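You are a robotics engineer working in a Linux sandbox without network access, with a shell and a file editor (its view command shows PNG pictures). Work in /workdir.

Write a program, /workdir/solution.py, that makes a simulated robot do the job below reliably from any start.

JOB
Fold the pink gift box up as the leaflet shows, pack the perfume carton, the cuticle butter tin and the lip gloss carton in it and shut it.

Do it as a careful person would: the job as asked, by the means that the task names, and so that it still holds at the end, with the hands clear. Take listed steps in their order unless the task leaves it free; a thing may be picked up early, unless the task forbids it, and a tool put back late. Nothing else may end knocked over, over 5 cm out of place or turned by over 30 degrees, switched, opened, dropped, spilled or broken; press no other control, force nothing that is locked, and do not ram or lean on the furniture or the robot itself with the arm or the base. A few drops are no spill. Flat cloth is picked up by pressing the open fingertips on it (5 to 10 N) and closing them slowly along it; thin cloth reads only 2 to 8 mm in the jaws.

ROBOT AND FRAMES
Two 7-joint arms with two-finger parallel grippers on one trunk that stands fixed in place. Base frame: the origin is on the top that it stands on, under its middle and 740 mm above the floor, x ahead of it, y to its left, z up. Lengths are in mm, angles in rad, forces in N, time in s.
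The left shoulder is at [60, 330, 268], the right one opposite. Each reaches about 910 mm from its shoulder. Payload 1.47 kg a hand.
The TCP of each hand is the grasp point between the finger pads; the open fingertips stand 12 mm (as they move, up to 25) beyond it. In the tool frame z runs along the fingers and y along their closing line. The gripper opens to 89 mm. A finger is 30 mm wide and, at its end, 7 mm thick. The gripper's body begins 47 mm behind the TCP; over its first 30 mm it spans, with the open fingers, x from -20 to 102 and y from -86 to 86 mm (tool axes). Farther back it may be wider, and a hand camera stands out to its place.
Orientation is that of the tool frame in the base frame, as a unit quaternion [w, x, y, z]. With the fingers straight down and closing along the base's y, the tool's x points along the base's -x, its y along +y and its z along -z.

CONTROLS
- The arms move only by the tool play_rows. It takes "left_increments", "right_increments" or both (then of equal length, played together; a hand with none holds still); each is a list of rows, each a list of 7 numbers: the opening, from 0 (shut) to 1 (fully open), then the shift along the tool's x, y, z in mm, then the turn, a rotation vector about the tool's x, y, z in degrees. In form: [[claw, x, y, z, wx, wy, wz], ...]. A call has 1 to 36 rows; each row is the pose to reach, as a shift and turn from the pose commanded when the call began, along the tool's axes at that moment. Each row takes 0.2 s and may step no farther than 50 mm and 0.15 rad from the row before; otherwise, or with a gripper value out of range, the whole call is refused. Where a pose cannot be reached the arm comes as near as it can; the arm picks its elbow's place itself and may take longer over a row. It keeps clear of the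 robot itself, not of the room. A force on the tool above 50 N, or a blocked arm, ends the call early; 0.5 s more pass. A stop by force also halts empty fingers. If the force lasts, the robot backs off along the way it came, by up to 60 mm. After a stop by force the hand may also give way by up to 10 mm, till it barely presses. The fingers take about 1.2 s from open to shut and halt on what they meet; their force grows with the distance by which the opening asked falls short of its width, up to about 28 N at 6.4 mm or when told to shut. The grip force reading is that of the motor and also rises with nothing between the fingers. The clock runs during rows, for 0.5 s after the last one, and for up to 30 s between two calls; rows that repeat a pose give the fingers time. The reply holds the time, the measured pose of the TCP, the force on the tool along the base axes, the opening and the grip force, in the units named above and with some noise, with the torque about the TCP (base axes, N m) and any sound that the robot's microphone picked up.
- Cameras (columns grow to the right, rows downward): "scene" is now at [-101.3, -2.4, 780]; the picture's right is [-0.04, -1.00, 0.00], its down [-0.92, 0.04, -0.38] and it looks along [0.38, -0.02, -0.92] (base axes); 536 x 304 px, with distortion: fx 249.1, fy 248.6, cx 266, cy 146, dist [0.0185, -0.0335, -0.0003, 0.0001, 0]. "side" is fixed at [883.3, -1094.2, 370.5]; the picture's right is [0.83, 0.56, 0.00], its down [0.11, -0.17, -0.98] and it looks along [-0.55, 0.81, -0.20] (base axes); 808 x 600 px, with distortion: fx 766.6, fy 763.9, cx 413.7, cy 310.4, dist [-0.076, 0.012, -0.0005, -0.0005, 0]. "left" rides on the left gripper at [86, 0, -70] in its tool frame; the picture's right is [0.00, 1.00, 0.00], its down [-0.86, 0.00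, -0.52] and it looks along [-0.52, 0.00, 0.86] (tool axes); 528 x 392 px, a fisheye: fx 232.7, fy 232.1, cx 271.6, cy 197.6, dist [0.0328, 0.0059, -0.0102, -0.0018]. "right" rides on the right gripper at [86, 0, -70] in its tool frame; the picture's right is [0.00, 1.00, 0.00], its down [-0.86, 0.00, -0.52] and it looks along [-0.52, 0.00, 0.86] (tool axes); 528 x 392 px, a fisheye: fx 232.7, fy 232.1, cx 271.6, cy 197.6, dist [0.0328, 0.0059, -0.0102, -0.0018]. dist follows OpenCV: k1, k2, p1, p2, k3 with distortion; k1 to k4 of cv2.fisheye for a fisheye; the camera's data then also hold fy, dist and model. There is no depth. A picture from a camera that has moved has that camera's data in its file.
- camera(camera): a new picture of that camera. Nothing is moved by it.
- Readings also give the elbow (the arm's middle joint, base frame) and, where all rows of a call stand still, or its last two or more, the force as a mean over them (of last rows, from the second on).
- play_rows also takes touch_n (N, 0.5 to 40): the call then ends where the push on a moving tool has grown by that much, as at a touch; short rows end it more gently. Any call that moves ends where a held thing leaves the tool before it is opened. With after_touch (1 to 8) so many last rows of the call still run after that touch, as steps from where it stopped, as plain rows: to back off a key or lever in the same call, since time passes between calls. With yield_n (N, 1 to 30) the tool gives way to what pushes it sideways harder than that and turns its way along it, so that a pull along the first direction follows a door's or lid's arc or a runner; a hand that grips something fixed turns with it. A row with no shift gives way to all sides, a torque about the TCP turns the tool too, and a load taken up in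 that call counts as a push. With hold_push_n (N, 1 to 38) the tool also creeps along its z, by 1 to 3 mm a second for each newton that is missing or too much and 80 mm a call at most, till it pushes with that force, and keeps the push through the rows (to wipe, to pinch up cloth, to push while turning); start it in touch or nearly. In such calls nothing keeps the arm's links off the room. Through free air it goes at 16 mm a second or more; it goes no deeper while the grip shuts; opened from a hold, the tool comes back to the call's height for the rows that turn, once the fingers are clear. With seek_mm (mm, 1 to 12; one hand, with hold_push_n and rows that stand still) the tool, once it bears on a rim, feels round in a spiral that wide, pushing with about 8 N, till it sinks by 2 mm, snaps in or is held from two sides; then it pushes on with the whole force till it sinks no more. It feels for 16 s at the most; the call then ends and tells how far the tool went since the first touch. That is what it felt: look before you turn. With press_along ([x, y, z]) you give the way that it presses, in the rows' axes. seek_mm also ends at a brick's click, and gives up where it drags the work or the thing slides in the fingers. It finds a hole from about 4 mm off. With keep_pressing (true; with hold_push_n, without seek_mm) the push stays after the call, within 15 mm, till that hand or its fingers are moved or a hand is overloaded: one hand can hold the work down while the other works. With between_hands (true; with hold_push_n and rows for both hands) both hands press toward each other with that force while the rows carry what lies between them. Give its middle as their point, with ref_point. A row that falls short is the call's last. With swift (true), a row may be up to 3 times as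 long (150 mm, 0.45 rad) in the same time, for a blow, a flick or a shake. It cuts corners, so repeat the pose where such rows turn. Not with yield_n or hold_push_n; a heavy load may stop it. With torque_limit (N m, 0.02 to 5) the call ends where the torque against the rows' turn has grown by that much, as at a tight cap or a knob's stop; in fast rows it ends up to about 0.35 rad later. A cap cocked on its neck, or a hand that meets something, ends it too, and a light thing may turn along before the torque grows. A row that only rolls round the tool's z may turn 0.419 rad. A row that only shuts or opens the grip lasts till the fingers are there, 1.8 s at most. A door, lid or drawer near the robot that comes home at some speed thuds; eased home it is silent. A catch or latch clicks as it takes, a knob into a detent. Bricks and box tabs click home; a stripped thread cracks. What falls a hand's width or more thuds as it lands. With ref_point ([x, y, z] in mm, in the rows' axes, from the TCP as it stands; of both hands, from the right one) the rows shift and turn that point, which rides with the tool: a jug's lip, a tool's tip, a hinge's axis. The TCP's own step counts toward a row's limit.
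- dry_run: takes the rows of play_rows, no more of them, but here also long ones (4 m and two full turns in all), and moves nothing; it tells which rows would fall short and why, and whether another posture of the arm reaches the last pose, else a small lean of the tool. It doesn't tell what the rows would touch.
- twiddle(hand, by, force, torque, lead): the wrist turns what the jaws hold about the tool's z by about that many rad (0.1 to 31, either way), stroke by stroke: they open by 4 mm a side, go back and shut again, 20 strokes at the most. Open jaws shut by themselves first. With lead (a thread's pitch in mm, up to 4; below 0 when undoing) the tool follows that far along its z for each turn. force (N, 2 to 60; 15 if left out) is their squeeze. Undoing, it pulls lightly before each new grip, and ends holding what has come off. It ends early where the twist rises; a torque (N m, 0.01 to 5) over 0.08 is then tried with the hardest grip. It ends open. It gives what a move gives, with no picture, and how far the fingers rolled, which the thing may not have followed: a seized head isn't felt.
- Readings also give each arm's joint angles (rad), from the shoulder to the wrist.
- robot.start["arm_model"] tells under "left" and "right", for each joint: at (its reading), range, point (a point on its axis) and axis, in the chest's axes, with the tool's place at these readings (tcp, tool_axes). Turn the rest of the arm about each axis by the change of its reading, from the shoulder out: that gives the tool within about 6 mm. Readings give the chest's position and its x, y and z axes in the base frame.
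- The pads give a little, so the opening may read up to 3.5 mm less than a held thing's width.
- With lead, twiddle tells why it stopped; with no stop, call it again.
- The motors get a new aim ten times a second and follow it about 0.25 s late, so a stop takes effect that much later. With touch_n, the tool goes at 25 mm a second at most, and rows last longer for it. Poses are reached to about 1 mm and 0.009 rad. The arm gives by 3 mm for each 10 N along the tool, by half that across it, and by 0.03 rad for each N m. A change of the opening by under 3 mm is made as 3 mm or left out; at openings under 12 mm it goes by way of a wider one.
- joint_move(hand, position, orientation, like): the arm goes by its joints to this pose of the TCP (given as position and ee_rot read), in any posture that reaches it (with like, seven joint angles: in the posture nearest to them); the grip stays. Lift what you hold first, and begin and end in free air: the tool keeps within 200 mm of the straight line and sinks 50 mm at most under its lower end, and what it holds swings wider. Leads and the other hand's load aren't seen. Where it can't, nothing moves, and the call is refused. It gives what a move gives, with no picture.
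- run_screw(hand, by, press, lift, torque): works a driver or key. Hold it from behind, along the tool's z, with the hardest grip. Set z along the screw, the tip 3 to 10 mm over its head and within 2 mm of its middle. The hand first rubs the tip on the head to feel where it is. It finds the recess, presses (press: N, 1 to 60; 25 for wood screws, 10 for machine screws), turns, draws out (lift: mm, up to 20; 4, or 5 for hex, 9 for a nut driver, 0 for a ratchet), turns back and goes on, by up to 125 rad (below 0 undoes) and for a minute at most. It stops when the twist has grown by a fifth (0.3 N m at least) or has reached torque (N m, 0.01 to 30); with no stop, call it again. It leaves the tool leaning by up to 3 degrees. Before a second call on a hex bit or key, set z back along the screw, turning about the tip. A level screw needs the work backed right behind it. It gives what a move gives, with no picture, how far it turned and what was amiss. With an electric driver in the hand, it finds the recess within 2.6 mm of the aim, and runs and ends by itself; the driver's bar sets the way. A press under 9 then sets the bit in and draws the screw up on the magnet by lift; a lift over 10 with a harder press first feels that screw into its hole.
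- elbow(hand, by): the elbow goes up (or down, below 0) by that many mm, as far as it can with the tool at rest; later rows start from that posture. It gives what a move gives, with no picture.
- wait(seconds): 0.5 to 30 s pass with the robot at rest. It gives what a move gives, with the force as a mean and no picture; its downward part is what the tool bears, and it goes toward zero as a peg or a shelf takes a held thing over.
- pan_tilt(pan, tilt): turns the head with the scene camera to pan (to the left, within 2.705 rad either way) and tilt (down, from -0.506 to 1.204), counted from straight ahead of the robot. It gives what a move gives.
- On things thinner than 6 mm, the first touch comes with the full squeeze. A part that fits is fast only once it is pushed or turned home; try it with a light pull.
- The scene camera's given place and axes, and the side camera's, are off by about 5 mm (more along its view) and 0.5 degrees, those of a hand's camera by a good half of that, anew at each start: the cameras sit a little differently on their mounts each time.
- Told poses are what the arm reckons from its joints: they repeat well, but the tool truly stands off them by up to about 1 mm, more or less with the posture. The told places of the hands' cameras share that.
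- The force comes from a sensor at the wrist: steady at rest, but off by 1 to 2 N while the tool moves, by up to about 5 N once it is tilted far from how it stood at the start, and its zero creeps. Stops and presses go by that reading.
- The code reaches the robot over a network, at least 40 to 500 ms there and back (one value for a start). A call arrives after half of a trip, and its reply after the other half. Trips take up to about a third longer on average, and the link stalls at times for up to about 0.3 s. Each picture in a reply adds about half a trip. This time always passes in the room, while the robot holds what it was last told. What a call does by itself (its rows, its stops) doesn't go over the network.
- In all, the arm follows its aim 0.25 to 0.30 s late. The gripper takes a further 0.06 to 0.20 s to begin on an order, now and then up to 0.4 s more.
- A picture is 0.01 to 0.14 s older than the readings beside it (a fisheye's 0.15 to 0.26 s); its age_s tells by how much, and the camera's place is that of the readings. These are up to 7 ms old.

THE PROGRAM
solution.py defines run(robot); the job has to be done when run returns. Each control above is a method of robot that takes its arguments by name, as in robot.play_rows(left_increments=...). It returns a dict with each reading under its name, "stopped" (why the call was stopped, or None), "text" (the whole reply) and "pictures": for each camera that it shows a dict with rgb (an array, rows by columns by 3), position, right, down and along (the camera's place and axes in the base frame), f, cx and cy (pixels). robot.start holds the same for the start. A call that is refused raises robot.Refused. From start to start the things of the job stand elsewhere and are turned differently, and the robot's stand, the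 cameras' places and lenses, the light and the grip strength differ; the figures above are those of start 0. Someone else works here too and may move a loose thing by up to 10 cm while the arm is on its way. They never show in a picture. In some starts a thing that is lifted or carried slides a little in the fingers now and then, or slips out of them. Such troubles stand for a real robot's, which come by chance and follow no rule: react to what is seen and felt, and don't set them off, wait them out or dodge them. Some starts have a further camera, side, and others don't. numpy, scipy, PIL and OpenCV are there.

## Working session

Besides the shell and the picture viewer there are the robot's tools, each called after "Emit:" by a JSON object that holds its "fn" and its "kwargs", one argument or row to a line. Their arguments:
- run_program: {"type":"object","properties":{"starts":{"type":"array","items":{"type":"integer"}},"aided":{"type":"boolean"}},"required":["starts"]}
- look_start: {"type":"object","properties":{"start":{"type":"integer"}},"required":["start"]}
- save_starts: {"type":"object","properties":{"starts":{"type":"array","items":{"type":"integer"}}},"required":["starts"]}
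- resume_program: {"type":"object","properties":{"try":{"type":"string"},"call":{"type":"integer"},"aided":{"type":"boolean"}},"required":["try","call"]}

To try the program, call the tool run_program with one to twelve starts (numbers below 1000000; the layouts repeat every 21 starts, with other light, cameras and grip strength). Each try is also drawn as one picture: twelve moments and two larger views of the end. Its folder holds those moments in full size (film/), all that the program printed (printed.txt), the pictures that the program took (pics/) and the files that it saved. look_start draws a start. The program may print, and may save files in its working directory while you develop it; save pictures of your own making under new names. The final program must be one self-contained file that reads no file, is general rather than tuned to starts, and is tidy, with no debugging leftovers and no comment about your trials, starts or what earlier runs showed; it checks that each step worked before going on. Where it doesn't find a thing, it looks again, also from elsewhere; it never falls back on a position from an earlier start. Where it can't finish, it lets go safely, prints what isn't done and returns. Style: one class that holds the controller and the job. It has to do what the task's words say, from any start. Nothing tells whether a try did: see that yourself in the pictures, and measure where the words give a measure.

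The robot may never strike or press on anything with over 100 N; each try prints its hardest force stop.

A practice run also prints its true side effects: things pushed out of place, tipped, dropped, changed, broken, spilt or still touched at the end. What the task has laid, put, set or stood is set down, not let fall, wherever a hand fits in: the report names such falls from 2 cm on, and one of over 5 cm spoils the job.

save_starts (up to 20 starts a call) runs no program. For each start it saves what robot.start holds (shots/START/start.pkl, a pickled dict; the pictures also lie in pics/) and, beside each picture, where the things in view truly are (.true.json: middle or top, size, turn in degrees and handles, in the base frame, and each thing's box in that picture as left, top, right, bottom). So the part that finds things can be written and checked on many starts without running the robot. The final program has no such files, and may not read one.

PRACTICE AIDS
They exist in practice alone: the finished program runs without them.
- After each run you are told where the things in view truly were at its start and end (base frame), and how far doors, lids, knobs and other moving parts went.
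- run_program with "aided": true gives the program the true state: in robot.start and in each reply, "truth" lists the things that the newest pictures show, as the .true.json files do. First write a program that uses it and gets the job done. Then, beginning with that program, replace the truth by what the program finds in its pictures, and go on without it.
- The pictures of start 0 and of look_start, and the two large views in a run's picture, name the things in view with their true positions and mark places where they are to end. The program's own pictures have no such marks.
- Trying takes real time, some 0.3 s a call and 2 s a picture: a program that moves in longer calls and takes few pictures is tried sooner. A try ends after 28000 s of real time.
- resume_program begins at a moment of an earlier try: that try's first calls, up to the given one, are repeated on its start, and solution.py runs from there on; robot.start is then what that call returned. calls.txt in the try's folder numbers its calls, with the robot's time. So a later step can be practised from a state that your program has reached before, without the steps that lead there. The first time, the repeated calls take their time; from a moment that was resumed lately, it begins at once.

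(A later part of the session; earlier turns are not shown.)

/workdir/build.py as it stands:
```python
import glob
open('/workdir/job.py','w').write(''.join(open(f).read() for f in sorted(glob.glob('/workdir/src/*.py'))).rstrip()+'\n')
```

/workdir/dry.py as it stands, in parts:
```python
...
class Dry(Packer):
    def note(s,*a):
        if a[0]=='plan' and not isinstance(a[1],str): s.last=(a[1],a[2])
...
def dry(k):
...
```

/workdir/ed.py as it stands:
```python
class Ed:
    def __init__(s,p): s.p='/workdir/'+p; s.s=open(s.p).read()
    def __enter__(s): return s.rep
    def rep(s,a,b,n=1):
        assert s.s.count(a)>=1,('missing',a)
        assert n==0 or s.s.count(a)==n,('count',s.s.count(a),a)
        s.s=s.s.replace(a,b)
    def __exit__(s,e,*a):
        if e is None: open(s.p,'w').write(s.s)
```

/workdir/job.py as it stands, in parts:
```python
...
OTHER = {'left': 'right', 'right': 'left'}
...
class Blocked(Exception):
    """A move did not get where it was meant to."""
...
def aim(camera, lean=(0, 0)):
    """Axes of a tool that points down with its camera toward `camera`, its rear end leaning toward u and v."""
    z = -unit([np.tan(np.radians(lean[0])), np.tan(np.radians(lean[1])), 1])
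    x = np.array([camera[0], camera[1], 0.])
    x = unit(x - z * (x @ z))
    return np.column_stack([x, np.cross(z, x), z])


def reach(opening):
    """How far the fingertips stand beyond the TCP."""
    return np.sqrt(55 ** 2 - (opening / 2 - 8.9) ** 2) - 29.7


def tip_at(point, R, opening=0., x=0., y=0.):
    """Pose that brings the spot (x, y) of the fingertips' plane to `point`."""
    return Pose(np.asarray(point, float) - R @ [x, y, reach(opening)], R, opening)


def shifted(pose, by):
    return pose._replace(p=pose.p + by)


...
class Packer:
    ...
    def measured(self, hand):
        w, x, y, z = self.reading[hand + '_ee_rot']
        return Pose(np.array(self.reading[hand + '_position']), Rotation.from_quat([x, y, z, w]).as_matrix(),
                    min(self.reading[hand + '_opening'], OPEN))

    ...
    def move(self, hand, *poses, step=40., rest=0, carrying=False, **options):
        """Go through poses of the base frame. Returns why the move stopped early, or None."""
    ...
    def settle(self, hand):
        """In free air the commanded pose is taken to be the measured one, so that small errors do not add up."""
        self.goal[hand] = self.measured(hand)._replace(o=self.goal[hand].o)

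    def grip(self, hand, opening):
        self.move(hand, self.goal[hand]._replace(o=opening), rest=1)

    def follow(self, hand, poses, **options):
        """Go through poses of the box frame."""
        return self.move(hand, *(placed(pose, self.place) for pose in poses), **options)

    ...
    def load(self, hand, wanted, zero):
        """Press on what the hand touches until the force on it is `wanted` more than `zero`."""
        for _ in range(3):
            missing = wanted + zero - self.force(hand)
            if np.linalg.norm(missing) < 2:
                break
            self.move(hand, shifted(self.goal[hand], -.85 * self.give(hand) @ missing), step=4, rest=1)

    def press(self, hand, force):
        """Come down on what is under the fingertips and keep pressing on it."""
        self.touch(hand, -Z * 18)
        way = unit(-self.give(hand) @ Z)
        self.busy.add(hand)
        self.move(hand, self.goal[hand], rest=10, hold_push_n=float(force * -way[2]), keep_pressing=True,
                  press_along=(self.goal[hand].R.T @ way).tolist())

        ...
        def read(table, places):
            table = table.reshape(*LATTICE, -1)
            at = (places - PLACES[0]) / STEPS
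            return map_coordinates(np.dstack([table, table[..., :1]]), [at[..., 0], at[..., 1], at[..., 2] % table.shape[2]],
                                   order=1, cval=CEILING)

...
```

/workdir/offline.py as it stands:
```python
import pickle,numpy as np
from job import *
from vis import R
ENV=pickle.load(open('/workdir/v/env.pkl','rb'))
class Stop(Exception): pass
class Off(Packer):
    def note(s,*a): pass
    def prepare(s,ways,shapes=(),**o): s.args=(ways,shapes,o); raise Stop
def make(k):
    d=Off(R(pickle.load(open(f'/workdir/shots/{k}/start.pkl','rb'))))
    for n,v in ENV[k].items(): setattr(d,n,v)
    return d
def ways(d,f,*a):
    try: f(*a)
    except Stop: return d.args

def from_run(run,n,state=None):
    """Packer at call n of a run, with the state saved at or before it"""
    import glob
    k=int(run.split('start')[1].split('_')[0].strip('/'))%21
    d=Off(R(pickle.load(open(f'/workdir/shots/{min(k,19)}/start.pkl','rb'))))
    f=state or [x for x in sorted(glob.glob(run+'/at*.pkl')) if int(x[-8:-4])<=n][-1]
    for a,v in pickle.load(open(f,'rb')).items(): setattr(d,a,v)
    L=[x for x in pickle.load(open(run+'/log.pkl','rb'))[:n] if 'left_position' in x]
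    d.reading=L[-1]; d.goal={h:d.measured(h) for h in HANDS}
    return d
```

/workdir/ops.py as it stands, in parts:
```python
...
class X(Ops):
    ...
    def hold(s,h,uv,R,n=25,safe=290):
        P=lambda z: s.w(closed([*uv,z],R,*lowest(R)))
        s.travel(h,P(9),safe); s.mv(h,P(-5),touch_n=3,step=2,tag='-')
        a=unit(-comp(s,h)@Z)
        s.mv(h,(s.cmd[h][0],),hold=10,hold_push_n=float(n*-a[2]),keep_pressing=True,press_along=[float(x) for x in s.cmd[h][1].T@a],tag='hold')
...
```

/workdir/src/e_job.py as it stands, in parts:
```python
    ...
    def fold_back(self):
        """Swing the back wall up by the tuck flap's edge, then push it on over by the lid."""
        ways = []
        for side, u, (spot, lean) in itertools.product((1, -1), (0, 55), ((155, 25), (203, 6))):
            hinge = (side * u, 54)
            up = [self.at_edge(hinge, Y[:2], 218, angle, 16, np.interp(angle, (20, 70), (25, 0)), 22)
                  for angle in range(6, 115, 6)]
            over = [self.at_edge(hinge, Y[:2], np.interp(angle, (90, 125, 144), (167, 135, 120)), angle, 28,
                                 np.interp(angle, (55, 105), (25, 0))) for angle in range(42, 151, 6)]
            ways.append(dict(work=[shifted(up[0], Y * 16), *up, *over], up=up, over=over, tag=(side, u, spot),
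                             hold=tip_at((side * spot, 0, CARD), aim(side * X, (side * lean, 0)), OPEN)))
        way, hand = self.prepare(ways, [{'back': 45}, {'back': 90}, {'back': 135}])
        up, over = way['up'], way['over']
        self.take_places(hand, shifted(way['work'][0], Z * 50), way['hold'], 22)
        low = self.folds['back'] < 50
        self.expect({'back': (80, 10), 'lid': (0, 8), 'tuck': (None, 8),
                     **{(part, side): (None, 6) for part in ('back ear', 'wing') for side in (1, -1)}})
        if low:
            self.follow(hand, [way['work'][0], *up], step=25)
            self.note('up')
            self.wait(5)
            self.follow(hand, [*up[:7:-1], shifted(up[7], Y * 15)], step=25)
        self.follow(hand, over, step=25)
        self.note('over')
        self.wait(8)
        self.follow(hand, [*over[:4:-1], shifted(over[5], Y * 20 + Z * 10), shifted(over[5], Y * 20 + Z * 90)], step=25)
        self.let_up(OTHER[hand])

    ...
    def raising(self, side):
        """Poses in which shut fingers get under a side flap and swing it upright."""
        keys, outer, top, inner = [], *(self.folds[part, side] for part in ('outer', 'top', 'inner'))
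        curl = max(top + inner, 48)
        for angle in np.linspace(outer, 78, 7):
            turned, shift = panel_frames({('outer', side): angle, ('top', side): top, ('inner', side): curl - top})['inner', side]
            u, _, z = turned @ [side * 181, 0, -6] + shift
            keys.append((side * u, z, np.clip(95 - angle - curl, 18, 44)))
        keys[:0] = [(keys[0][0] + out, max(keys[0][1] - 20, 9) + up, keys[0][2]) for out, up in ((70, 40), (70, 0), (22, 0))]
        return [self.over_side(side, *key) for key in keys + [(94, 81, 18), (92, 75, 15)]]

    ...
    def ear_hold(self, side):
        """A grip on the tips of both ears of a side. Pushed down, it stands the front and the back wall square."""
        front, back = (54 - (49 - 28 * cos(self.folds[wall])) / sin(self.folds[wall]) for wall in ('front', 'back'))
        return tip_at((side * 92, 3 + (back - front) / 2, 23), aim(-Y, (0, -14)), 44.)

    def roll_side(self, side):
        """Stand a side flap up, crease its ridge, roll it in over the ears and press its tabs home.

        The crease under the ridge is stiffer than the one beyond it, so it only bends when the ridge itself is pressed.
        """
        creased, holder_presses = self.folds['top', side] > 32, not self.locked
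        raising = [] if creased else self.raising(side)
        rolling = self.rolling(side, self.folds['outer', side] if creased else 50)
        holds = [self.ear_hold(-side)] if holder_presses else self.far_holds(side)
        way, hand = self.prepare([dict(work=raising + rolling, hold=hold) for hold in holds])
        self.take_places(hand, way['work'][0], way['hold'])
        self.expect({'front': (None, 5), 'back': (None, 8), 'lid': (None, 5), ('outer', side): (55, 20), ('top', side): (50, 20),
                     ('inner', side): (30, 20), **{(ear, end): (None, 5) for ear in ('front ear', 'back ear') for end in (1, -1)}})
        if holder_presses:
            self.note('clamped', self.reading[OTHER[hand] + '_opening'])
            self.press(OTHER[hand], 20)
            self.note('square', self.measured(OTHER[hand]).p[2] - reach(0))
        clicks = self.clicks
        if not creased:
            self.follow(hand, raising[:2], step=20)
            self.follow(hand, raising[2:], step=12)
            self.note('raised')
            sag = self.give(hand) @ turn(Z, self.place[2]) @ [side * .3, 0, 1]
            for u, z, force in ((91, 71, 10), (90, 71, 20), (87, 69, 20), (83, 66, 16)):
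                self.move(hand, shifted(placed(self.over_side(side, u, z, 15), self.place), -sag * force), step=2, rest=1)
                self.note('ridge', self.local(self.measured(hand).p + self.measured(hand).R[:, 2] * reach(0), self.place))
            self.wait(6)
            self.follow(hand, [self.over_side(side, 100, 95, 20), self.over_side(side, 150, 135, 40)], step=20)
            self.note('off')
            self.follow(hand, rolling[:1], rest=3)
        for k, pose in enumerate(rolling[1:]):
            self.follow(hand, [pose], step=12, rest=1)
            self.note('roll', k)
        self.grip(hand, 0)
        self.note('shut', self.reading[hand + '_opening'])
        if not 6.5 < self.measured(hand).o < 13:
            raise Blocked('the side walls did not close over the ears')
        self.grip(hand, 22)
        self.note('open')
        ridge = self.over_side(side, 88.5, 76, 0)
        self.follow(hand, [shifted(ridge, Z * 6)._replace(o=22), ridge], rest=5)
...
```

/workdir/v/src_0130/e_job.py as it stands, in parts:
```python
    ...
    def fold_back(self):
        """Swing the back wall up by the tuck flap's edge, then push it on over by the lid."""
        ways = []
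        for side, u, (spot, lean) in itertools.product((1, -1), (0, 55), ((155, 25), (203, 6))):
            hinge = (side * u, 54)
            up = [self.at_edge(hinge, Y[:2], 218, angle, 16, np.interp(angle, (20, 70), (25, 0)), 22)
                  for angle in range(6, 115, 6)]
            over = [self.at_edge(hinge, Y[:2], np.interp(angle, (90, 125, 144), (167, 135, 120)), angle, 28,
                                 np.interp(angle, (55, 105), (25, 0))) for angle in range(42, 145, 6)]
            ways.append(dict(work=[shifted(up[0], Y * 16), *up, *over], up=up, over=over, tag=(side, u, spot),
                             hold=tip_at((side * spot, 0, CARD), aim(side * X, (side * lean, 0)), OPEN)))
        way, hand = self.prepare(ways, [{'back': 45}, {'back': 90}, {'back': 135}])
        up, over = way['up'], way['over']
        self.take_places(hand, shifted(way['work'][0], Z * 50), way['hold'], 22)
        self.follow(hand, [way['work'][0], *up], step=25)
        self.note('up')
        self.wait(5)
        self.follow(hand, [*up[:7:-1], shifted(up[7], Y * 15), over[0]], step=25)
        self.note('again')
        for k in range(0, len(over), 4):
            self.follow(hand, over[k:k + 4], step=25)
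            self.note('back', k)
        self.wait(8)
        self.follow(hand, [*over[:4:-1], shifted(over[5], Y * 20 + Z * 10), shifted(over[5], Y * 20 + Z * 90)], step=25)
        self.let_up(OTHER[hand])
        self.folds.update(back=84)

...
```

```bash
cd /workdir; r=$(ls -d runs/* | tail -1); grep -v " view \| confirm\|route" $r/full.txt | sed 's/\[[0-9]*\/[0-9]*\] //; s/ \[ *[-0-9]*\. *[-0-9]*\. *[-0-9]*\.\]$//' | cut -c1-140 | head -80; cat v/dry.txt | cut -c1-420
```

```text
#382 look 1 0.86 [ 219.   20. -180.] err u-1.8 v-0.8 y+0.2 
#382 22.4 right [220.8  20.8 180.2] None
#386 square right [ 1.3  0.   0.   2.4 -0.   0.7  1.3] [0.846, 0.026, 0.447, 2.389, -0.019, 0.73, 1.307] | front=83 fe+=82 be+=79 back=71 li
#396 look 1 0.86 [ 219. -160.  105.] err u+0.9 v-2.5 y+0.1 
#396 0.0 right [ 221.2 -158.5  105.1] None
#398 square right [-0.6  0.4  0.   2.4  0.6  1.4 -1.4] [-0.482, 0.175, -0.134, 2.424, 0.37, 1.283, -1.192] | i-=26 t-=2 | l[ 0.  1. -0.] r[ 
#405 clamped 3.2 | fe+=89 be+=88 | l[-1.  2. -0.] r[ 0. -0. -0.]
#407 square 13.524867572708768 | front=90 back=79 | l[-4.  2. 14.] r[ 0. -0. -0.]
#409 raised | fe+=90 i-=30 t-=6 be+=89 o-=86 fe-=89 be-=89 front=87 | l[-2.  2. 18.] r[-1. -1.  1.]
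#410 ridge [-90.2  -8.   67.4] | i-=27 o-=90 | l[-0.  2. 21.] r[-2. -1.  2.]
#411 ridge [-89.2  -7.4  65.7] | t-=10 i-=32 | l[-0.  3. 20.] r[-6. -0.  8.]
#412 ridge [-88.1  -7.9  65.3] | t-=14 fe-=98 be-=93 | l[ 0.  2. 20.] r[-11.   1.  12.]
#413 ridge [-86.2  -9.3  64.6] | fe-=132 be-=106 | l[ 2.  2. 22.] r[-17.   1.  13.]
#415 off | i-=27 t-=4 back=84 | l[ 4.  2. 23.] r[ 0. -0. -0.]
#417 roll 0 | i-=42 t-=8 o-=41 fe-=83 be-=82 | l[ 3.  2. 22.] r[-1. -2.  2.]
#418 roll 1 | i-=34 t-=6 o-=51 | l[ 3.  2. 22.] r[-0.  0. -0.]
#419 roll 2 | i-=31 o-=56 | l[ 3.  2. 22.] r[ 0. -1.  0.]
#420 roll 3 | o-=62 | l[ 3.  2. 22.] r[-1.  0.  0.]
#421 roll 4 | i-=26 t-=1 fe-=88 o-=75 be-=87 | l[ 3.  2. 22.] r[-1. -1. -0.]
#422 roll 5 | t-=-4 | l[ 2.  1. 22.] r[-3.  2.  6.]
#423 roll 6 | i-=13 t-=-6 o-=77 | l[ 1.  2. 22.] r[-2.  1.  5.]
#424   ! stopped in row 3 (right hand): the held thing left the tool; the commanded pose is now the measured one
#424 roll 7 | i-=20 t-=-3 o-=75 | l[ 2.  2. 22.] r[-2.  1.  2.]
#425 roll 8 | i-=30 t-=1 | l[ 2.  1. 22.] r[-8. 11. 28.]
#426   ! stopped in row 3 (right hand): the force on the tool passed its limit at 52 N (the readings are from after the stop); the commanded
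0 F:tdt1.3l[194. -165. 150.] T:c0.1r[200. -140. -165.] B:c0.1r[200. -116. -157.] f+:c0.0l[260. -160.  90.] b+:c0.2l[260. -340.  75.] f-:0.1r b-:0.2r L:0.1r R:c0.0r[260. -200.  90.] tip:c0.5r[260. -120.  60.] L:c0.0l[280. -180.  90.] R:c0.2l[260. -340.  75.] CT:c0.0r[280. -120.  90.] W:c0.3r[240. -80. -15.] W:c0.1r[240. -40. 150.] S:c0.0r[260. -120.  90.] P:0.0r
1 F:tdtd0.6l[190. -94. 156.] T:cc2.7r[184. -164. -172.] B:c4.6r[140. -60. -150.] f+:c0.1l[240. -140.  90.] b+:c1.7r[200. -80. -165.] f-:c0.4r[200. -160. -180.] b-:c0.6r[160. -180. 165.] L:c1.1r[220. -300.  90.] R:c0.1r[220. -160. 105.] tip:c0.0r[220. -40. -120.] L:c0.8l[240. -160.  90.] R:c1.4l[240. -136.  82.] CT:c0.0r[240. -80. 90.] W:c0.8r[200. -120. -30.] W:c0.3r[200. -140. -180.] S:c0.5r[200. -100. -165.] P:0.0l
2 F:tttttddt0.6r[170. -50. -304.] T:c0.1r[140. 120. -165.] B:c1.9r[200. 120. -165.] f+:c0.5l[240. -100.  75.] b+:c0.7l[280. -160.  75.] f-:c0.3r[260.  0. 90.] b-:c0.3r[268. -8. 98.] L:0.3r R:c0.2r[200. -140. 105.] tip:c0.0r[240. -60. 90.] L:c0.4l[260. -140.  75.] R:c2.3l[260. -260.  90.] CT:c0.0r[240. -80. 90.] W:c1.5l[280. -340.  75.] W:0.8r S:c0.2r[260. -160.  90.] P:0.0r
3 F:dddddtttt0.4r[158. -33. 47.] T:c0.1r[140. 120. -165.] B:c2.4r[180. 140. -165.] f+:c1.0r[380. 120. -165.] b+:c1.3r[420. 140. -165.] f-:c1.6l[260. 120. -180.] b-:c3.2l[260. 120. -165.] L:0.8l R:c0.8r[180. -20. 105.] tip:c0.1r[220. -40. 90.] L:c0.4l[260. -120.  75.] R:c2.4l[260. -260.  90.] CT:c0.0r[220. -80. 90.] W:c1.7l[280. -320.  75.] W:0.7r S:c0.3r[260. -160.  90.] P:0.0r
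4 F:tddtttddtt0.5r[175.  -9. -315.] T:c0.2r[120.  80. -150.] B:c4.7r[180. 120. -165.] f+:c1.3l[240. -120.  90.] b+:c1.9l[280. -200.  90.] f-:1.1r b-:c0.6r[280. -140.  90.] L:c0.3r[272. -140.  98.] R:0.9r tip:c0.2r[240. -60. 90.] L:c0.4l[260. -180.  90.] R:c2.8l[260. -240.  90.] CT:c0.0r[220. -80. 90.] W:c1.4l[300. -320.  75.] W:0.6r S:c0.2r[260. -160.  90.] P:0.0r
5 F:td0.2l[216. -82. 138.] T:c0.1r[220. -80. -165.] B:c0.0r[204. -80. -157.] f+:c0.0l[260. -160.  90.] b+:c0.0l[280. -160.  75.] f-:c0.0r[300. -180.  90.] b-:0.0r L:0.0r R:0.0r tip:c0.1r[260. -200. 165.] L:c0.0l[300. -180.  90.] R:c0.2l[280. -160.  75.] CT:c0.0r[300. -140.  90.] W:c0.1l[260. -40. 15.] W:c0.1r[260. -40. 150.] S:0.7r P:0.1r
6 F:tdtd0.9l[201. -141. 146.] T:c4.9r[260. -80. 105.] B:c4.5r[284. -80. 105.] f+:c0.0l[268. -56. 97.] b+:c0.0l[240. -20. 75.] f-:c0.0r[220.  0. 105.] b-:0.3r L:c0.1r[240. 100. 90.] R:c0.0r[260. 20. 105.] tip:0.0r L:c0.1l[240. 20. 75.] R:c0.4l[216. -4. 83.] CT:0.0l W:c0.3r[260. -100. -15.] W:c0.1r[240. -140. -165.] S:c0.5r[216. -116. -165.] P:0.0l
8 F:tt0.4l[157. 12. 132.] T:c0.3r[180. 140. -165.] B:c1.1l[160. 80. -30.] f+:c0.4l[200. 160.  0.] b+:c0.3l[180. 180. 15.] f-:c0.0r[240. 140. 90.] b-:c1.0r[248. 140. 98.] L:0.5r R:c0.4r[220. 40. 105.] tip:0.2l L:c0.5l[220.  0. 75.] R:0.2l CT:0.1l W:c0.6l[240. 280. 90.] W:c0.4l[200.  40. -180.] S:c0.6r[200.  60. -150.] P:0.0l
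9 F:tdt0.0l[283. -60. 123.] T:c0.1l[240. -140.  0.] B:c0.6l[200. -120. -15.] f+:c0.0r[280. -60.  0.] b+:0.0r f-:c0.4l[360. -20.  0.] b-:c1.0l[360.  0. -15.] L:c0.4r[360.  0. -30.] R:c0.0r[220. -20. 105.] tip:0.2r L:c0.0l[240. -20. 75.] R:0.0l CT:0.0l W:c0.0l[260. 20. 30.] W:c0.1r[300. 60. 120.] S:c0.0r[340. -20. 105.] P:0.0r
10 F:tdtd0.6l[208. -145. 149.] T:c6.0r[200. -100. 105.] B!!:24.3r f+:c0.8l[192. -100.  97.] b+:c2.0r[180. -140. -180.] f-:0.7r b-:c0.4r[220. -120. -165.] L:0.5r R:c0.0r[220. -120. 105.] tip:c0.2r[260. -120. -165.] L:c0.7r[280. -80. 135.] R:cc4.9l[168. -28. 83.] CT:c0.0r[180. -40. 90.] W:c0.4r[240. -100. -15.] W:c0.2r[240. -120. -165.] S:c0.5r[216. -112. -165.] P:0.1l
11 F:ddddtdttt0.3r[181. -30. 43.] T:c0.1r[160. 100. -165.] B:c2.1r[184. 124. -165.] f+:c0.4l[240. -140.  90.] b+:c1.6l[260. -180.  75.] f-:c0.4r[260.  0. 90.] b-:c0.4r[268. -16. 98.] L:0.4r R:c0.2r[200. -140. 105.] tip:c0.1r[240. -60. 90.] L:c0.5l[260. -140.  75.] R:c2.2l[280. -240.  90.] CT:c0.0r[220. -80. 90.] W:c1.8l[280. -300.  75.] W:c0.3r[272. -308.  83.] S:c0.2r[260. -160.  90.] P:0.0r
13 F:dtdtd0.6l[187. -67. 152.] T:c0.3r[180.  40. -165.] B:cc0.4r[156. -76. -150.] f+:c0.0l[240. -140.  90.] b+:c1.4l[248. -156.  82.] f-:c0.3r[200. -240. 135.] b-:0.3r L:c0.5r[240. -280.  90.] R:c0.0r[220. -160. 105.] tip:c0.5l[240. -100.  90.] L:c0.1l[240. -140.  90.] R:c0.7l[240. -100.  75.] CT:0.7r W:c0.8r[200. -120. -30.] W:c0.2r[200. -160. -180.] S:c0.5r[200. -100. -165.] P:0.0l
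14 F:dddddttt1.3r[142. -17. 41.] T:c0.1r[140. 120. -165.] B:c1.5r[156. 136. -157.] f+:c0.7r[400. 140. -150.] b+:c0.8r[420. 140. -165.] f-:c0.9l[260. 100. -165.] b-:c2.0l[236. 108. -157.] L:0.7l R:c0.4r[200. -40. 105.] tip:c0.1r[224. -40. 97.] L:c0.2l[260. -120.  75.] R:c1.4l[260. -144.  83.] CT:c0.0r[220. -80. 90.] W:c1.5l[300. -320.  75.] W:0.9r S:c0.1r[240. -140.  90.] P:0.0r
15 F:tt0.9l[200. -160. 153.] T:c0.1r[200. -140. -165.] B:c0.0r[216. -132. -157.] f+:c0.0l[240. -140.  90.] b+:c0.0l[280. -120.  75.] f-:c0.1r[300. -120.  90.] b-:0.0r L:0.3r R:0.0r tip:c0.1r[300. -96. 82.] L:0.0l R:0.3l CT:0.2r W:c0.0l[260. -40. 15.] W:c0.0r[260. -40. 150.] S:0.5r P:0.0r
16 F:tttttd1.0r[229.  37. -327.] T:c0.1r[220. 140. -180.] B:c1.0r[220. 140. -165.] f+:c0.1r[440.  40. -180.] b+:0.5r f-:c0.3l[400.  60. -180.] b-:c0.4l[320.  60. -165.] L:0.2l R:c0.8r[260.  0. 90.] tip:0.3r L:c0.2l[260. 20. 30.] R:c0.9l[244. 36. 22.] CT:c0.1r[340. 60. -15.] W:c0.6l[260. 120. -30.] W:c0.8l[280. -20. -135.] S:c0.4l[420.  40. -165.] P:0.0r
17 F:tt1.2l[139. 26. 134.] T:c0.3r[160. 140. -165.] B:c5.1r[200. 180. -165.] f+:c0.2l[220. -60. 90.] b+:c0.8l[220.  0. 75.] f-:c0.1r[220. 100. 90.] b-:c1.3r[220. -20. 105.] L:c0.6r[220. 120. 90.] R:c0.4r[200. 40. 105.] tip:0.6l L:c1.4l[220. -100.  90.] R:c0.5l[220.  0. 75.] CT:0.5l W:c1.1l[220. 280. 90.] W:c0.5r[200. -160. -180.] S:c0.6r[180.  60. -150.] P:0.0l
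```

```bash
cd /workdir; r=runs/064_start0; grep "raised\|ridge\|off\|square 1\|clamped\|confirm" $r/full.txt | sed 's/\[[0-9]*\/[0-9]*\] //' | cut -c1-170; ls $r/film; python - <<'E'
import cv2,glob,numpy as np
f=sorted(glob.glob('/workdir/runs/064_start0/film/*')); ims=[cv2.imread(x) for x in f]; print(ims[0].shape)
E
```

```text
#387  confirm right 0.76 13 err u-1.8 v-0.3 y+0.1 
#402  confirm left 0.87 126 err u+0.8 v-2.6 y+0.3 
#405 clamped 3.2 | fe+=89 be+=88 | l[-1.  2. -0.] r[ 0. -0. -0.] [ 219. -158.  105.]
#407 square 13.524867572708768 | front=90 back=79 | l[-4.  2. 14.] r[ 0. -0. -0.] [ 219. -158.  105.]
#409 raised | fe+=90 i-=30 t-=6 be+=89 o-=86 fe-=89 be-=89 front=87 | l[-2.  2. 18.] r[-1. -1.  1.] [ 217. -150.  106.]
#410 ridge [-90.2  -8.   67.4] | i-=27 o-=90 | l[-0.  2. 21.] r[-2. -1.  2.] [ 217. -150.  106.]
#411 ridge [-89.2  -7.4  65.7] | t-=10 i-=32 | l[-0.  3. 20.] r[-6. -0.  8.] [ 217. -150.  106.]
#412 ridge [-88.1  -7.9  65.3] | t-=14 fe-=98 be-=93 | l[ 0.  2. 20.] r[-11.   1.  12.] [ 217. -149.  106.]
#413 ridge [-86.2  -9.3  64.6] | fe-=132 be-=106 | l[ 2.  2. 22.] r[-17.   1.  13.] [ 217. -148.  106.]
#415 off | i-=27 t-=4 back=84 | l[ 4.  2. 23.] r[ 0. -0. -0.] [ 216. -147.  106.]
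00_0s.png
01_43s.png
02_89s.png
03_146s.png
04_209s.png
05_296s.png
06_417s.png
07_578s.png
08_797s.png
09_938s.png
10_1099s.png
11_1232s.png
(400, 640, 3)
```

```bash
cd /workdir
cat > t.py <<'E'
from ed import Ed
with Ed('src/e_job.py') as rep:
    rep("for angle in range(42, 151, 6)]","for angle in range(42, 145, 6)]")
    rep("return tip_at((side * 92, 3 + (back - front) / 2, 23), aim(-Y, (0, -14)), 44.)\n",
'''return tip_at((side * 90, 3 + (back - front) / 2, 23), aim(-Y, (0, -14)), 44.)

    def square_walls(self, hand, hold):
        """Pull the gripped ears down on the floor. That takes two strokes, as one ear gets there before the other."""
        for stroke in range(2):
            if stroke:
                self.grip(hand, 14)
                self.follow(hand, [hold._replace(o=14)], rest=1)
                self.grip(hand, 0)
            gripped = self.measured(hand)
            if not 1.5 < gripped.o < 6:
                raise Blocked('the ears are not between the fingers')
            self.move(hand, shifted(self.goal[hand], -Z * 22), step=2, touch_n=15)
            self.place = self.place + (self.measured(hand).p - gripped.p) * [1, 1, 0]
            self.note('square', self.measured(hand).p[2] - reach(0), self.place)
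''')
    rep('''            self.note('clamped', self.reading[OTHER[hand] + '_opening'])
            self.press(OTHER[hand], 20)
            self.note('square', self.measured(OTHER[hand]).p[2] - reach(0))
''','''            self.square_walls(OTHER[hand], way['hold'])
''')
    rep('''            self.follow(hand, [pose], step=12, rest=1)
            self.note('roll', k)''','''            if self.follow(hand, [pose], step=5, rest=1, touch_n=20):
                raise Blocked('the inner wall does not roll in')
            self.note('roll', k)''')
E
python t.py; python build.py
```

```text
(no output)
```

Emit:
{"fn": "resume_program", "kwargs": {
  "try": "063_start0",
  "call": 381,
  "aided": true
}}

```text
start 0: the program ran to its end; ended at 1247 s after 53 calls; force stops 0; side effects: gift right front ear is still touched; gift right back ear is still touched; gift left roll is still touched; gift left inner is still touched; picture: runs/065_start0/film.png
truly, at the start (base frame, mm): pink gift box middle [195.0, -210.0, 2.0], turned 90.0 degrees; perfume carton middle [242.0, 240.0, 13.0], turned -6.0 degrees; pink gift box inside top [191.0, -210.0, 3.0], turned 90.0 degrees; cuticle butter tin middle [234.0, 160.0, 13.0], turned -6.0 degrees; lip gloss carton middle [249.0, 309.0, 13.0], turned -6.0 degrees; pink gift box right front ear middle [279.0, -96.0, 2.0], turned to -0.0 degrees (shut 90.0, open 0.0); pink gift box front wall middle [281.0, -210.0, 2.0], turned to 0.0 degrees (shut 90.0, open 0.0); pink gift box right outer wall middle [195.0, -85.0, 2.0], turned to -0.0 degrees (shut 90.0, open 0.0); present tray middle [241.0, 230.0, 5.0], turned -6.0 degrees; pink gift box right wall top middle [194.0, -51.0, 2.0], turned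 to 0.0 degrees (shut 90.0, open 0.0); pink gift box right inner wall middle [194.0, -16.0, 2.0], turned to 0.0 degrees (shut 90.0, open 0.0); pink gift box left front ear middle [280.0, -324.0, 2.0], turned to -0.0 degrees (shut 90.0, open 0.0); pink gift box right back ear middle [111.0, -97.0, 2.0], turned to 0.0 degrees (shut 90.0, open 0.0); pink gift box back wall middle [110.0, -211.0, 2.0], turned to -0.0 degrees (shut 90.0, open 0.0); pink gift box left outer wall middle [196.0, -335.0, 2.0], turned to -0.0 degrees (shut 90.0, open 0.0); pink gift box left wall top middle [197.0, -370.0, 2.0], turned to 0.0 degrees (shut 90.0, open 0.0)
truly, at the end (base frame, mm): pink gift box middle [222.0, -166.0, 2.0], turned 105.0 degrees; perfume carton middle [242.0, 240.0, 13.0], turned -6.0 degrees; pink gift box inside top [219.0, -167.0, 4.0], turned 105.0 degrees; cuticle butter tin middle [234.0, 160.0, 13.0], turned -6.0 degrees; lip gloss carton middle [249.0, 309.0, 13.0], turned -6.0 degrees; pink gift box left inner wall middle [245.0, -246.0, 66.0], turned to 105.1 degrees (shut 90.0, open 0.0); pink gift box left front ear middle [279.0, -242.0, 34.0], turned to 92.9 degrees (shut 90.0, open 0.0); pink gift box right front ear middle [231.0, -68.0, 36.0], turned to 85.0 degrees (shut 90.0, open 0.0); pink gift box left wall top middle [253.0, -275.0, 65.0], turned to 6.0 degrees (shut 90.0, open 0.0); pink gift box left outer wall middle [250.0, -265.0, 32.0], turned to 72.2 degrees (shut 90.0, open 0.0); pink gift box right back ear middle [159.0, -88.0, 39.0], turned to 85.0 degrees (shut 90.0, open 0.0); pink gift box right outer wall middle [189.0, -45.0, 4.0], turned to 0.8 degrees (shut 90.0, open 0.0); pink gift box left back ear middle [208.0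, -266.0, 37.0], turned to 82.7 degrees (shut 90.0, open 0.0); pink gift box right wall top middle [180.0, -12.0, 5.0], turned to 0.3 degrees (shut 90.0, open 0.0); pink gift box front wall middle [278.0, -151.0, 33.0], turned to 83.4 degrees (shut 90.0, open 0.0); pink gift box right inner wall middle [171.0, 21.0, 6.0], turned to 0.2 degrees (shut 90.0, open 0.0)
truly, parts that move: pink gift box right front ear turns from 90 (shut) to 0 (open) degrees: -0 at the start, -0 to 100.6 on the way, 85 at the end; pink gift box front wall turns from 90 (shut) to 0 (open) degrees: 0 at the start, 0 to 89.7 on the way, 83.4 at the end; pink gift box right outer wall turns from 90 (shut) to 0 (open) degrees: -0 at the start, -0 to 1.2 on the way, 0.8 at the end; pink gift box right wall top turns from 90 (shut) to 0 (open) degrees: 0 at the start, 0 to 0.3 on the way, 0.3 at the end; pink gift box right inner wall turns from 90 (shut) to 0 (open) degrees: 0 at the start, 0 to 0.2 on the way, 0.2 at the end; pink gift box left front ear turns from 90 (shut) to 0 (open) degrees: -0 at the start, -0 to 157.4 on the way, 92.9 at the end; pink gift box right back ear turns from 90 (shut) to 0 (open) degrees: 0 at the start, 0 to 100.8 on the way, 85 at the end; pink gift box back wall turns from 90 (shut) to 0 (open) degrees: -0 at the start, -0 to 73.3 on the way, 73.3 at the end
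BLOCKED 434 the side walls did not close over the ears [[0.84, 0.23, 0.31, 2.37, 0.28, 0.61, 1.19], [-0.06, -0.42, 0.53, 2.94, 0.35, 0.78, -0.14]]
         ~^^^    d.roll_side(-1); d.look(); d.note('step','after')  File "/workdir/job.py", line 1431, in roll_sidejob.Blocked: the side walls did not close over the ears
```

```bash
cd /workdir; cat > lg.sh <<'E'
# lg.sh RUNDIR [from] [to]
awk -F'[# ]' -v a=${2:-0} -v b=${3:-99999} '$2>=a && $2<=b' $1/full.txt | grep -v " view \| confirm\|route\|square left\|square right" | sed 's/\[[0-9]*\/[0-9]*\] //; s/\. \+/ /g; s/\.\]/]/g; s/\[ \+/[/g; s/\(\.[0-9]\)[0-9]\+/\1/g' | cut -c1-${W:-150}
E
r=$(ls -d runs/* | tail -1); sh lg.sh $r 397 | head -70
```

```text
#406 square 21.4 [221.5 -159.4  105.3] | fe+=91 be+=91 | l[0 1 1] r[0 -0 -0] [219 -159 105]
#410 square 20.6 [222 -161.2  105.3] |  | l[-0 2 -0] r[1 -0 0] [220 -161 105]
#412 raised | i-=32 t-=7 o-=90 fe-=90 be-=90 | l[1 2 -0] r[-1 -0 2] [221 -159 106]
#413 ridge [-91.6 -10.5  71.8] | t-=10 o-=92 fe-=109 be-=96 | l[1 2 -1] r[-4 -1 11] [221 -159 106]
#414 ridge [-89.5  -8.1  66.3] | fe+=93 i-=29 be+=93 fe-=129 be-=101 | l[4 2 -0] r[-6 -2 8] [219 -156 106]
#415 ridge [-87.4  -8.1  65.1] | i-=30 fe-=147 be-=105 | l[5 2 -0] r[-8 0 10] [219 -155 106]
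#416 ridge [-84.5  -8.7  63.7] | fe+=96 be+=96 fe-=157 be-=109 | l[7 2 -0] r[-11 1 11] [218 -152 106]
#418 off | fe+=91 be+=91 i-=27 t-=3 | l[-0 1 -0] r[0 -0 -0] [221 -159 106]
#420 roll 0 | t-=13 i-=82 o-=60 fe-=93 be-=82 | l[-1 2 0] r[1 -0 0] [219 -161 104]
#421 roll 1 | i-=73 t-=10 o-=68 | l[-0 1 -0] r[1 -1 1] [219 -160 104]
#422 roll 2 | i-=62 t-=8 o-=78 be-=85 | l[-1 1 0] r[0 -0 0] [219 -160 105]
#423 roll 3 | i-=43 t-=3 o-=73 be-=83 | l[0 1 0] r[-1 -0 -0] [219 -160 105]
#424 roll 4 | o-=87 be-=88 | l[1 1 -0] r[-1 -1 -0] [219 -160 105]
#425 roll 5 | i-=97 fe+=101 t-=-13 be+=101 o-=59 be-=82 | l[7 3 3] r[-7 -1 -0] [217 -150 105]
#426 roll 6 | fe+=92 t-=-6 be+=92 o-=61 | l[1 3 2] r[-1 -2 -0] [219 -160 105]
#427 roll 7 | fe+=89 t-=2 be+=89 o-=63 | l[-1 2 2] r[1 -0 -0] [220 -163 105]
#428 roll 8 | t-=7 o-=67 | l[-1 2 1] r[1 -0 -0] [219 -162 105]
#429 roll 9 | i-=101 o-=73 | l[-0 -0 0] r[-2 3 7] [220 -161 105]
#430 roll 10 | i-=104 o-=75 be-=88 | l[-0 0 -0] r[1 6 19] [220 -160 105]
#431 roll 11 | o-=73 be-=83 | l[-1 1 -0] r[5 5 20] [220 -161 105]
#432 roll 12 |  | l[-3 0 -0] r[10 3 16] [222 -163 105]
#433 roll 13 | fe+=85 be+=85 | l[-5 0 -0] r[11 0 11] [222 -165 105]
#434 shut 64.8 |  | l[-6 0 -0] r[9 0 11] [222 -166 105]
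```

```bash
cd /workdir; python - <<'E'
import pickle,numpy as np
for r,a,b in(('065',22,30),('064',22,27)):
  L=pickle.load(open(f'runs/{r}_start0/log.pkl','rb'))
  for i in range(a,b):
    x=L[i]; print(r,382+i,x['t'],x.get('left_position'),x.get('left_wrist_force'),x.get('left_opening'),x.get('left_gripper_force'),str(x['stopped'])[:110])
E
```

```text
065 404 1182.4 [197.4, -70.8, 46.1] [-1.2, -0.1, -0.2] 44.1 0.0 None
065 405 1184.4 [197.6, -70.9, 46.3] [-1.0, -0.3, 0.1] 3.2 25.1 None
065 406 1186.3 [198.2, -72.5, 46.0] [-1.3, -0.1, 0.6] 3.2 25.4 stopped in row 5 (left hand): the force on the tool changed by as much as was asked; the commanded pose now li
065 407 1188.1 [197.7, -70.7, 46.0] [-1.3, -0.3, 0.0] 14.1 0.1 None
065 408 1189.5 [198.2, -72.2, 46.1] [-1.1, -0.5, -0.4] 14.1 0.1 None
065 409 1191.4 [198.2, -72.1, 46.1] [-1.3, -0.6, -0.1] 3.2 25.3 None
065 410 1193.5 [198.7, -73.9, 45.2] [-1.7, -0.5, -0.5] 3.2 25.0 stopped in row 6 (left hand): the force on the tool changed by as much as was asked; the commanded pose now li
065 411 1195.0 [198.0, -73.1, 45.3] [-2.1, -0.2, -0.7] 2.9 24.7 None
064 404 1182.7 [198.3, -69.1, 46.2] [-1.2, -1.0, -0.4] 44.1 0.0 None
064 405 1184.8 [198.2, -69.1, 46.2] [-1.3, -1.0, -0.2] 3.2 25.0 None
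064 406 1186.3 [198.4, -69.5, 46.2] [-1.2, -1.0, -0.1] 3.2 25.3 stopped in row 2 (left hand): the force on the tool changed by as much as was asked; the commanded pose now li
064 407 1189.5 [199.2, -66.9, 38.1] [-0.8, -4.0, 14.2] 3.6 25.3 None
064 408 1191.0 [199.1, -65.2, 35.8] [-0.1, -4.4, 14.8] 3.6 25.5 None
```

```bash
cd /workdir; cat > t.py <<'E'
from ed import Ed
s=open('src/e_job.py').read()
with Ed('src/e_job.py') as rep:
    a=s.index("        for stroke in range(2):"); b=s.index("    def roll_side(self, side):")
    rep(s[a:b],'''        for last in (False, True):
            gripped = self.measured(hand)
            if not 1.5 < gripped.o < 6:
                raise Blocked('the ears are not between the fingers')
            self.move(hand, self.goal[hand], rest=20, hold_push_n=27, keep_pressing=last,
                      press_along=(-Z @ gripped.R).tolist())
            self.note('square', self.measured(hand).p[2] - reach(0), self.measured(hand).p - gripped.p)
            if not last:
                self.move(hand, shifted(self.goal[hand], Z * 8), rest=1)
            self.place = self.place + (self.measured(hand).p - gripped.p) * [1, 1, 0]
            if not last:
                self.grip(hand, 14)
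                self.settle(hand)
                self.follow(hand, [hold._replace(o=14)], rest=1)
                self.note('again', self.place)
                self.grip(hand, 0)

''')
    rep("keys + [(94, 81, 18), (92, 75, 15)]]","keys + [(91, 81, 18), (87, 76, 15)]]")
    rep("((91, 71, 10), (90, 71, 20), (87, 69, 20), (83, 66, 16))","((86, 73, 8), (85, 71, 14), (83, 69, 18), (81, 66, 14))")
E
python t.py; python build.py
```

```text
(no output)
```

Emit:
{"fn": "resume_program", "kwargs": {
  "try": "063_start0",
  "call": 381,
  "aided": true
}}

```text
start 0: the program ran to its end; ended at 1342 s after 79 calls; force stops 0; side effects: none; picture: runs/066_start0/film.png
truly, at the start (base frame, mm): pink gift box middle [195.0, -210.0, 2.0], turned 90.0 degrees; perfume carton middle [242.0, 240.0, 13.0], turned -6.0 degrees; pink gift box inside top [191.0, -210.0, 3.0], turned 90.0 degrees; cuticle butter tin middle [234.0, 160.0, 13.0], turned -6.0 degrees; lip gloss carton middle [249.0, 309.0, 13.0], turned -6.0 degrees; pink gift box right front ear middle [279.0, -96.0, 2.0], turned to -0.0 degrees (shut 90.0, open 0.0); pink gift box front wall middle [281.0, -210.0, 2.0], turned to 0.0 degrees (shut 90.0, open 0.0); pink gift box right outer wall middle [195.0, -85.0, 2.0], turned to -0.0 degrees (shut 90.0, open 0.0); present tray middle [241.0, 230.0, 5.0], turned -6.0 degrees; pink gift box right wall top middle [194.0, -51.0, 2.0], turned to 0.0 degrees (shut 90.0, open 0.0); pink gift box right inner wall middle [194.0, -16.0, 2.0], turned to 0.0 degrees (shut 90.0, open 0.0); pink gift box left front ear middle [280.0, -324.0, 2.0], turned to -0.0 degrees (shut 90.0, open 0.0); pink gift box right back ear middle [111.0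, -97.0, 2.0], turned to 0.0 degrees (shut 90.0, open 0.0); pink gift box back wall middle [110.0, -211.0, 2.0], turned to -0.0 degrees (shut 90.0, open 0.0); pink gift box left outer wall middle [196.0, -335.0, 2.0], turned to -0.0 degrees (shut 90.0, open 0.0); pink gift box left wall top middle [197.0, -370.0, 2.0], turned to 0.0 degrees (shut 90.0, open 0.0)
truly, at the end (base frame, mm): pink gift box middle [221.0, -160.0, 2.0], turned 106.0 degrees; perfume carton middle [242.0, 240.0, 13.0], turned -6.0 degrees; pink gift box inside top [218.0, -161.0, 3.0], turned 106.0 degrees; cuticle butter tin middle [234.0, 160.0, 13.0], turned -6.0 degrees; lip gloss carton middle [249.0, 309.0, 13.0], turned -6.0 degrees; pink gift box left front ear middle [279.0, -240.0, 34.0], turned to 83.0 degrees (shut 90.0, open 0.0); pink gift box left inner wall middle [249.0, -259.0, 67.0], turned to 64.9 degrees (shut 90.0, open 0.0); pink gift box left wall top middle [257.0, -288.0, 54.0], turned to 45.4 degrees (shut 90.0, open 0.0); pink gift box front wall middle [277.0, -144.0, 33.0], turned to 83.0 degrees (shut 90.0, open 0.0); pink gift box left outer wall middle [252.0, -269.0, 26.0], turned to 51.1 degrees (shut 90.0, open 0.0); pink gift box left lid wing middle [184.0, -280.0, 116.0], turned to -0.6 degrees (shut 90.0, open 0.0); pink gift box left back ear middle [213.0, -259.0, 35.0], turned to 81.9 degrees (shut 90.0, open 0.0); pink gift box tuck flap middle [161.0, -177.0, 194.0], turned to 25.9 degrees (shut 90.0, open 0.0); pink gift box lid middle [156.0, -178.0, 116.0], turned to 3.4 degrees (shut 90.0, open 0.0); pink gift box right front ear middle [229.0, -61.0, 34.0], turned to 82.7 degrees (shut 90.0, open 0.0); pink gift box back wall middle [165.0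, -176.0, 33.0], turned to 81.4 degrees (shut 90.0, open 0.0)
truly, parts that move: pink gift box right front ear turns from 90 (shut) to 0 (open) degrees: -0 at the start, -0 to 91.8 on the way, 82.7 at the end; pink gift box front wall turns from 90 (shut) to 0 (open) degrees: 0 at the start, 0 to 92.6 on the way, 83 at the end; pink gift box right outer wall turns from 90 (shut) to 0 (open) degrees: -0 at the start, -0 to 1.1 on the way, 0 at the end; pink gift box right wall top turns from 90 (shut) to 0 (open) degrees: 0 at the start, 0 to 0 on the way, 0 at the end; pink gift box right inner wall turns from 90 (shut) to 0 (open) degrees: 0 at the start, -0.1 to 0 on the way, -0 at the end; pink gift box left front ear turns from 90 (shut) to 0 (open) degrees: -0 at the start, -0 to 90 on the way, 83 at the end; pink gift box right back ear turns from 90 (shut) to 0 (open) degrees: 0 at the start, 0 to 91.7 on the way, 79.6 at the end; pink gift box back wall turns from 90 (shut) to 0 (open) degrees: -0 at the start, -0 to 90.7 on the way, 81.4 at the end
#460 look 5 0.77 [ 221. -160.  106.] err u-0.4 v-1.8 y-0.3 front=83+1 back=81-0 lid=3+1 fe+=83-0 be+=80+0 fe-=83-2 be-=82-1 o-=51-2 t-=45+9 i-=65-10
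rss 537
```

```bash
cd /workdir; r=$(ls -d runs/* | tail -1); sh lg.sh $r 397 | head -90
```

```text
#405 square 5.7 [3.1  -3.6 -16 ] | fe+=90 be+=90 front=93 back=88 | l[6 1 27] r[0 0 -0] [220 -162 105]
#408 again [223.5 -161.1  105 ] | fe+=83 be+=80 front=83 back=80 | l[0 2 -1] r[0 0 -0] [220 -161 105]
#410 square 5.8 [1.5 -2.5 -9.2] | fe+=91 be+=91 front=93 back=91 | l[8 4 26] r[0 0 -0] [219 -160 105]
#412 raised | i-=36 t-=10 o-=90 fe-=90 be-=90 | l[7 4 26] r[-2 -0 4] [219 -161 105]
#413 ridge [-85.6 -11.1  75.7] | t-=17 i-=46 | l[6 4 25] r[-1 2 14] [219 -161 105]
#414 ridge [-84 -11 71.2] | t-=61 i-=32 o-=88 | l[6 4 26] r[0 -1 13] [219 -161 105]
#415 ridge [-82.4 -11.2  69.7] | t-=74 i-=26 | l[6 4 25] r[-3 1 19] [219 -161 105]
#416 ridge [-81.9 -11.2  69.4] | t-=76 | l[6 3 26] r[-7 3 22] [219 -161 105]
#418 off | t-=43 | l[6 4 26] r[0 0 -0] [219 -161 105]
#420 roll 0 | o-=49 fe-=88 be-=87 | l[6 3 28] r[0 0 -0] [220 -161 105]
#421 roll 1 |  | l[6 3 28] r[0 -0 -0] [220 -161 105]
#422 roll 2 | o-=59 | l[6 3 27] r[0 -0 0] [220 -161 105]
#423 roll 3 | o-=72 | l[6 3 28] r[-0 0 -0] [220 -161 105]
#424 roll 4 | o-=86 | l[6 3 27] r[-1 -1 -1] [220 -161 105]
#425 roll 5 | t-=49 i-=28 | l[5 3 27] r[0 0 0] [220 -161 105]
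#426 roll 6 | t-=60 i-=36 | l[5 3 26] r[-0 -0 0] [220 -161 105]
#427   ! stopped in row 3 (right hand): the held thing left the tool; the commanded pose is now the measured one
#427 roll 7 | t-=77 i-=41 | l[5 3 27] r[1 0 2] [220 -161 105]
#428 roll 8 | t-=81 i-=54 | l[4 3 27] r[1 -1 4] [220 -161 105]
#429 roll 9 | i-=66 | l[5 3 27] r[1 -0 3] [220 -162 105]
#430 roll 10 | i-=72 | l[5 3 27] r[1 -0 1] [220 -162 105]
#431 roll 11 | i-=86 | l[4 3 27] r[1 -0 1] [220 -162 105]
#432 roll 12 | i-=91 | l[3 2 26] r[7 0 -2] [221 -163 105]
#433 roll 13 | i-=110 t-=70 | l[1 2 26] r[0 2 -0] [221 -165 105]
#434 shut 9.1 |  | l[0 2 26] r[1 -0 -0] [222 -165 105]
#435 open |  | l[0 2 26] r[1 0 -0] [222 -165 105]
#436 above |  | l[0 2 26] r[1 -0 -0] [222 -165 105]
#438 pressed |  | l[-1 2 25] r[3 2 30] [222 -165 105]
#441   ! stopped in row 3 (left hand): the held thing left the tool; the commanded pose is now the measured one
#460 look 5 0.7 [221 -160 106] err u-0.4 v-1.8 y-0.3 front=83+1 back=81-0 lid=3+1 fe+=83-0 be+=80+0 fe-=83-2 be-=82-1 o-=51-2 t-=45+9 i-=65-10
#460 STEP after
```

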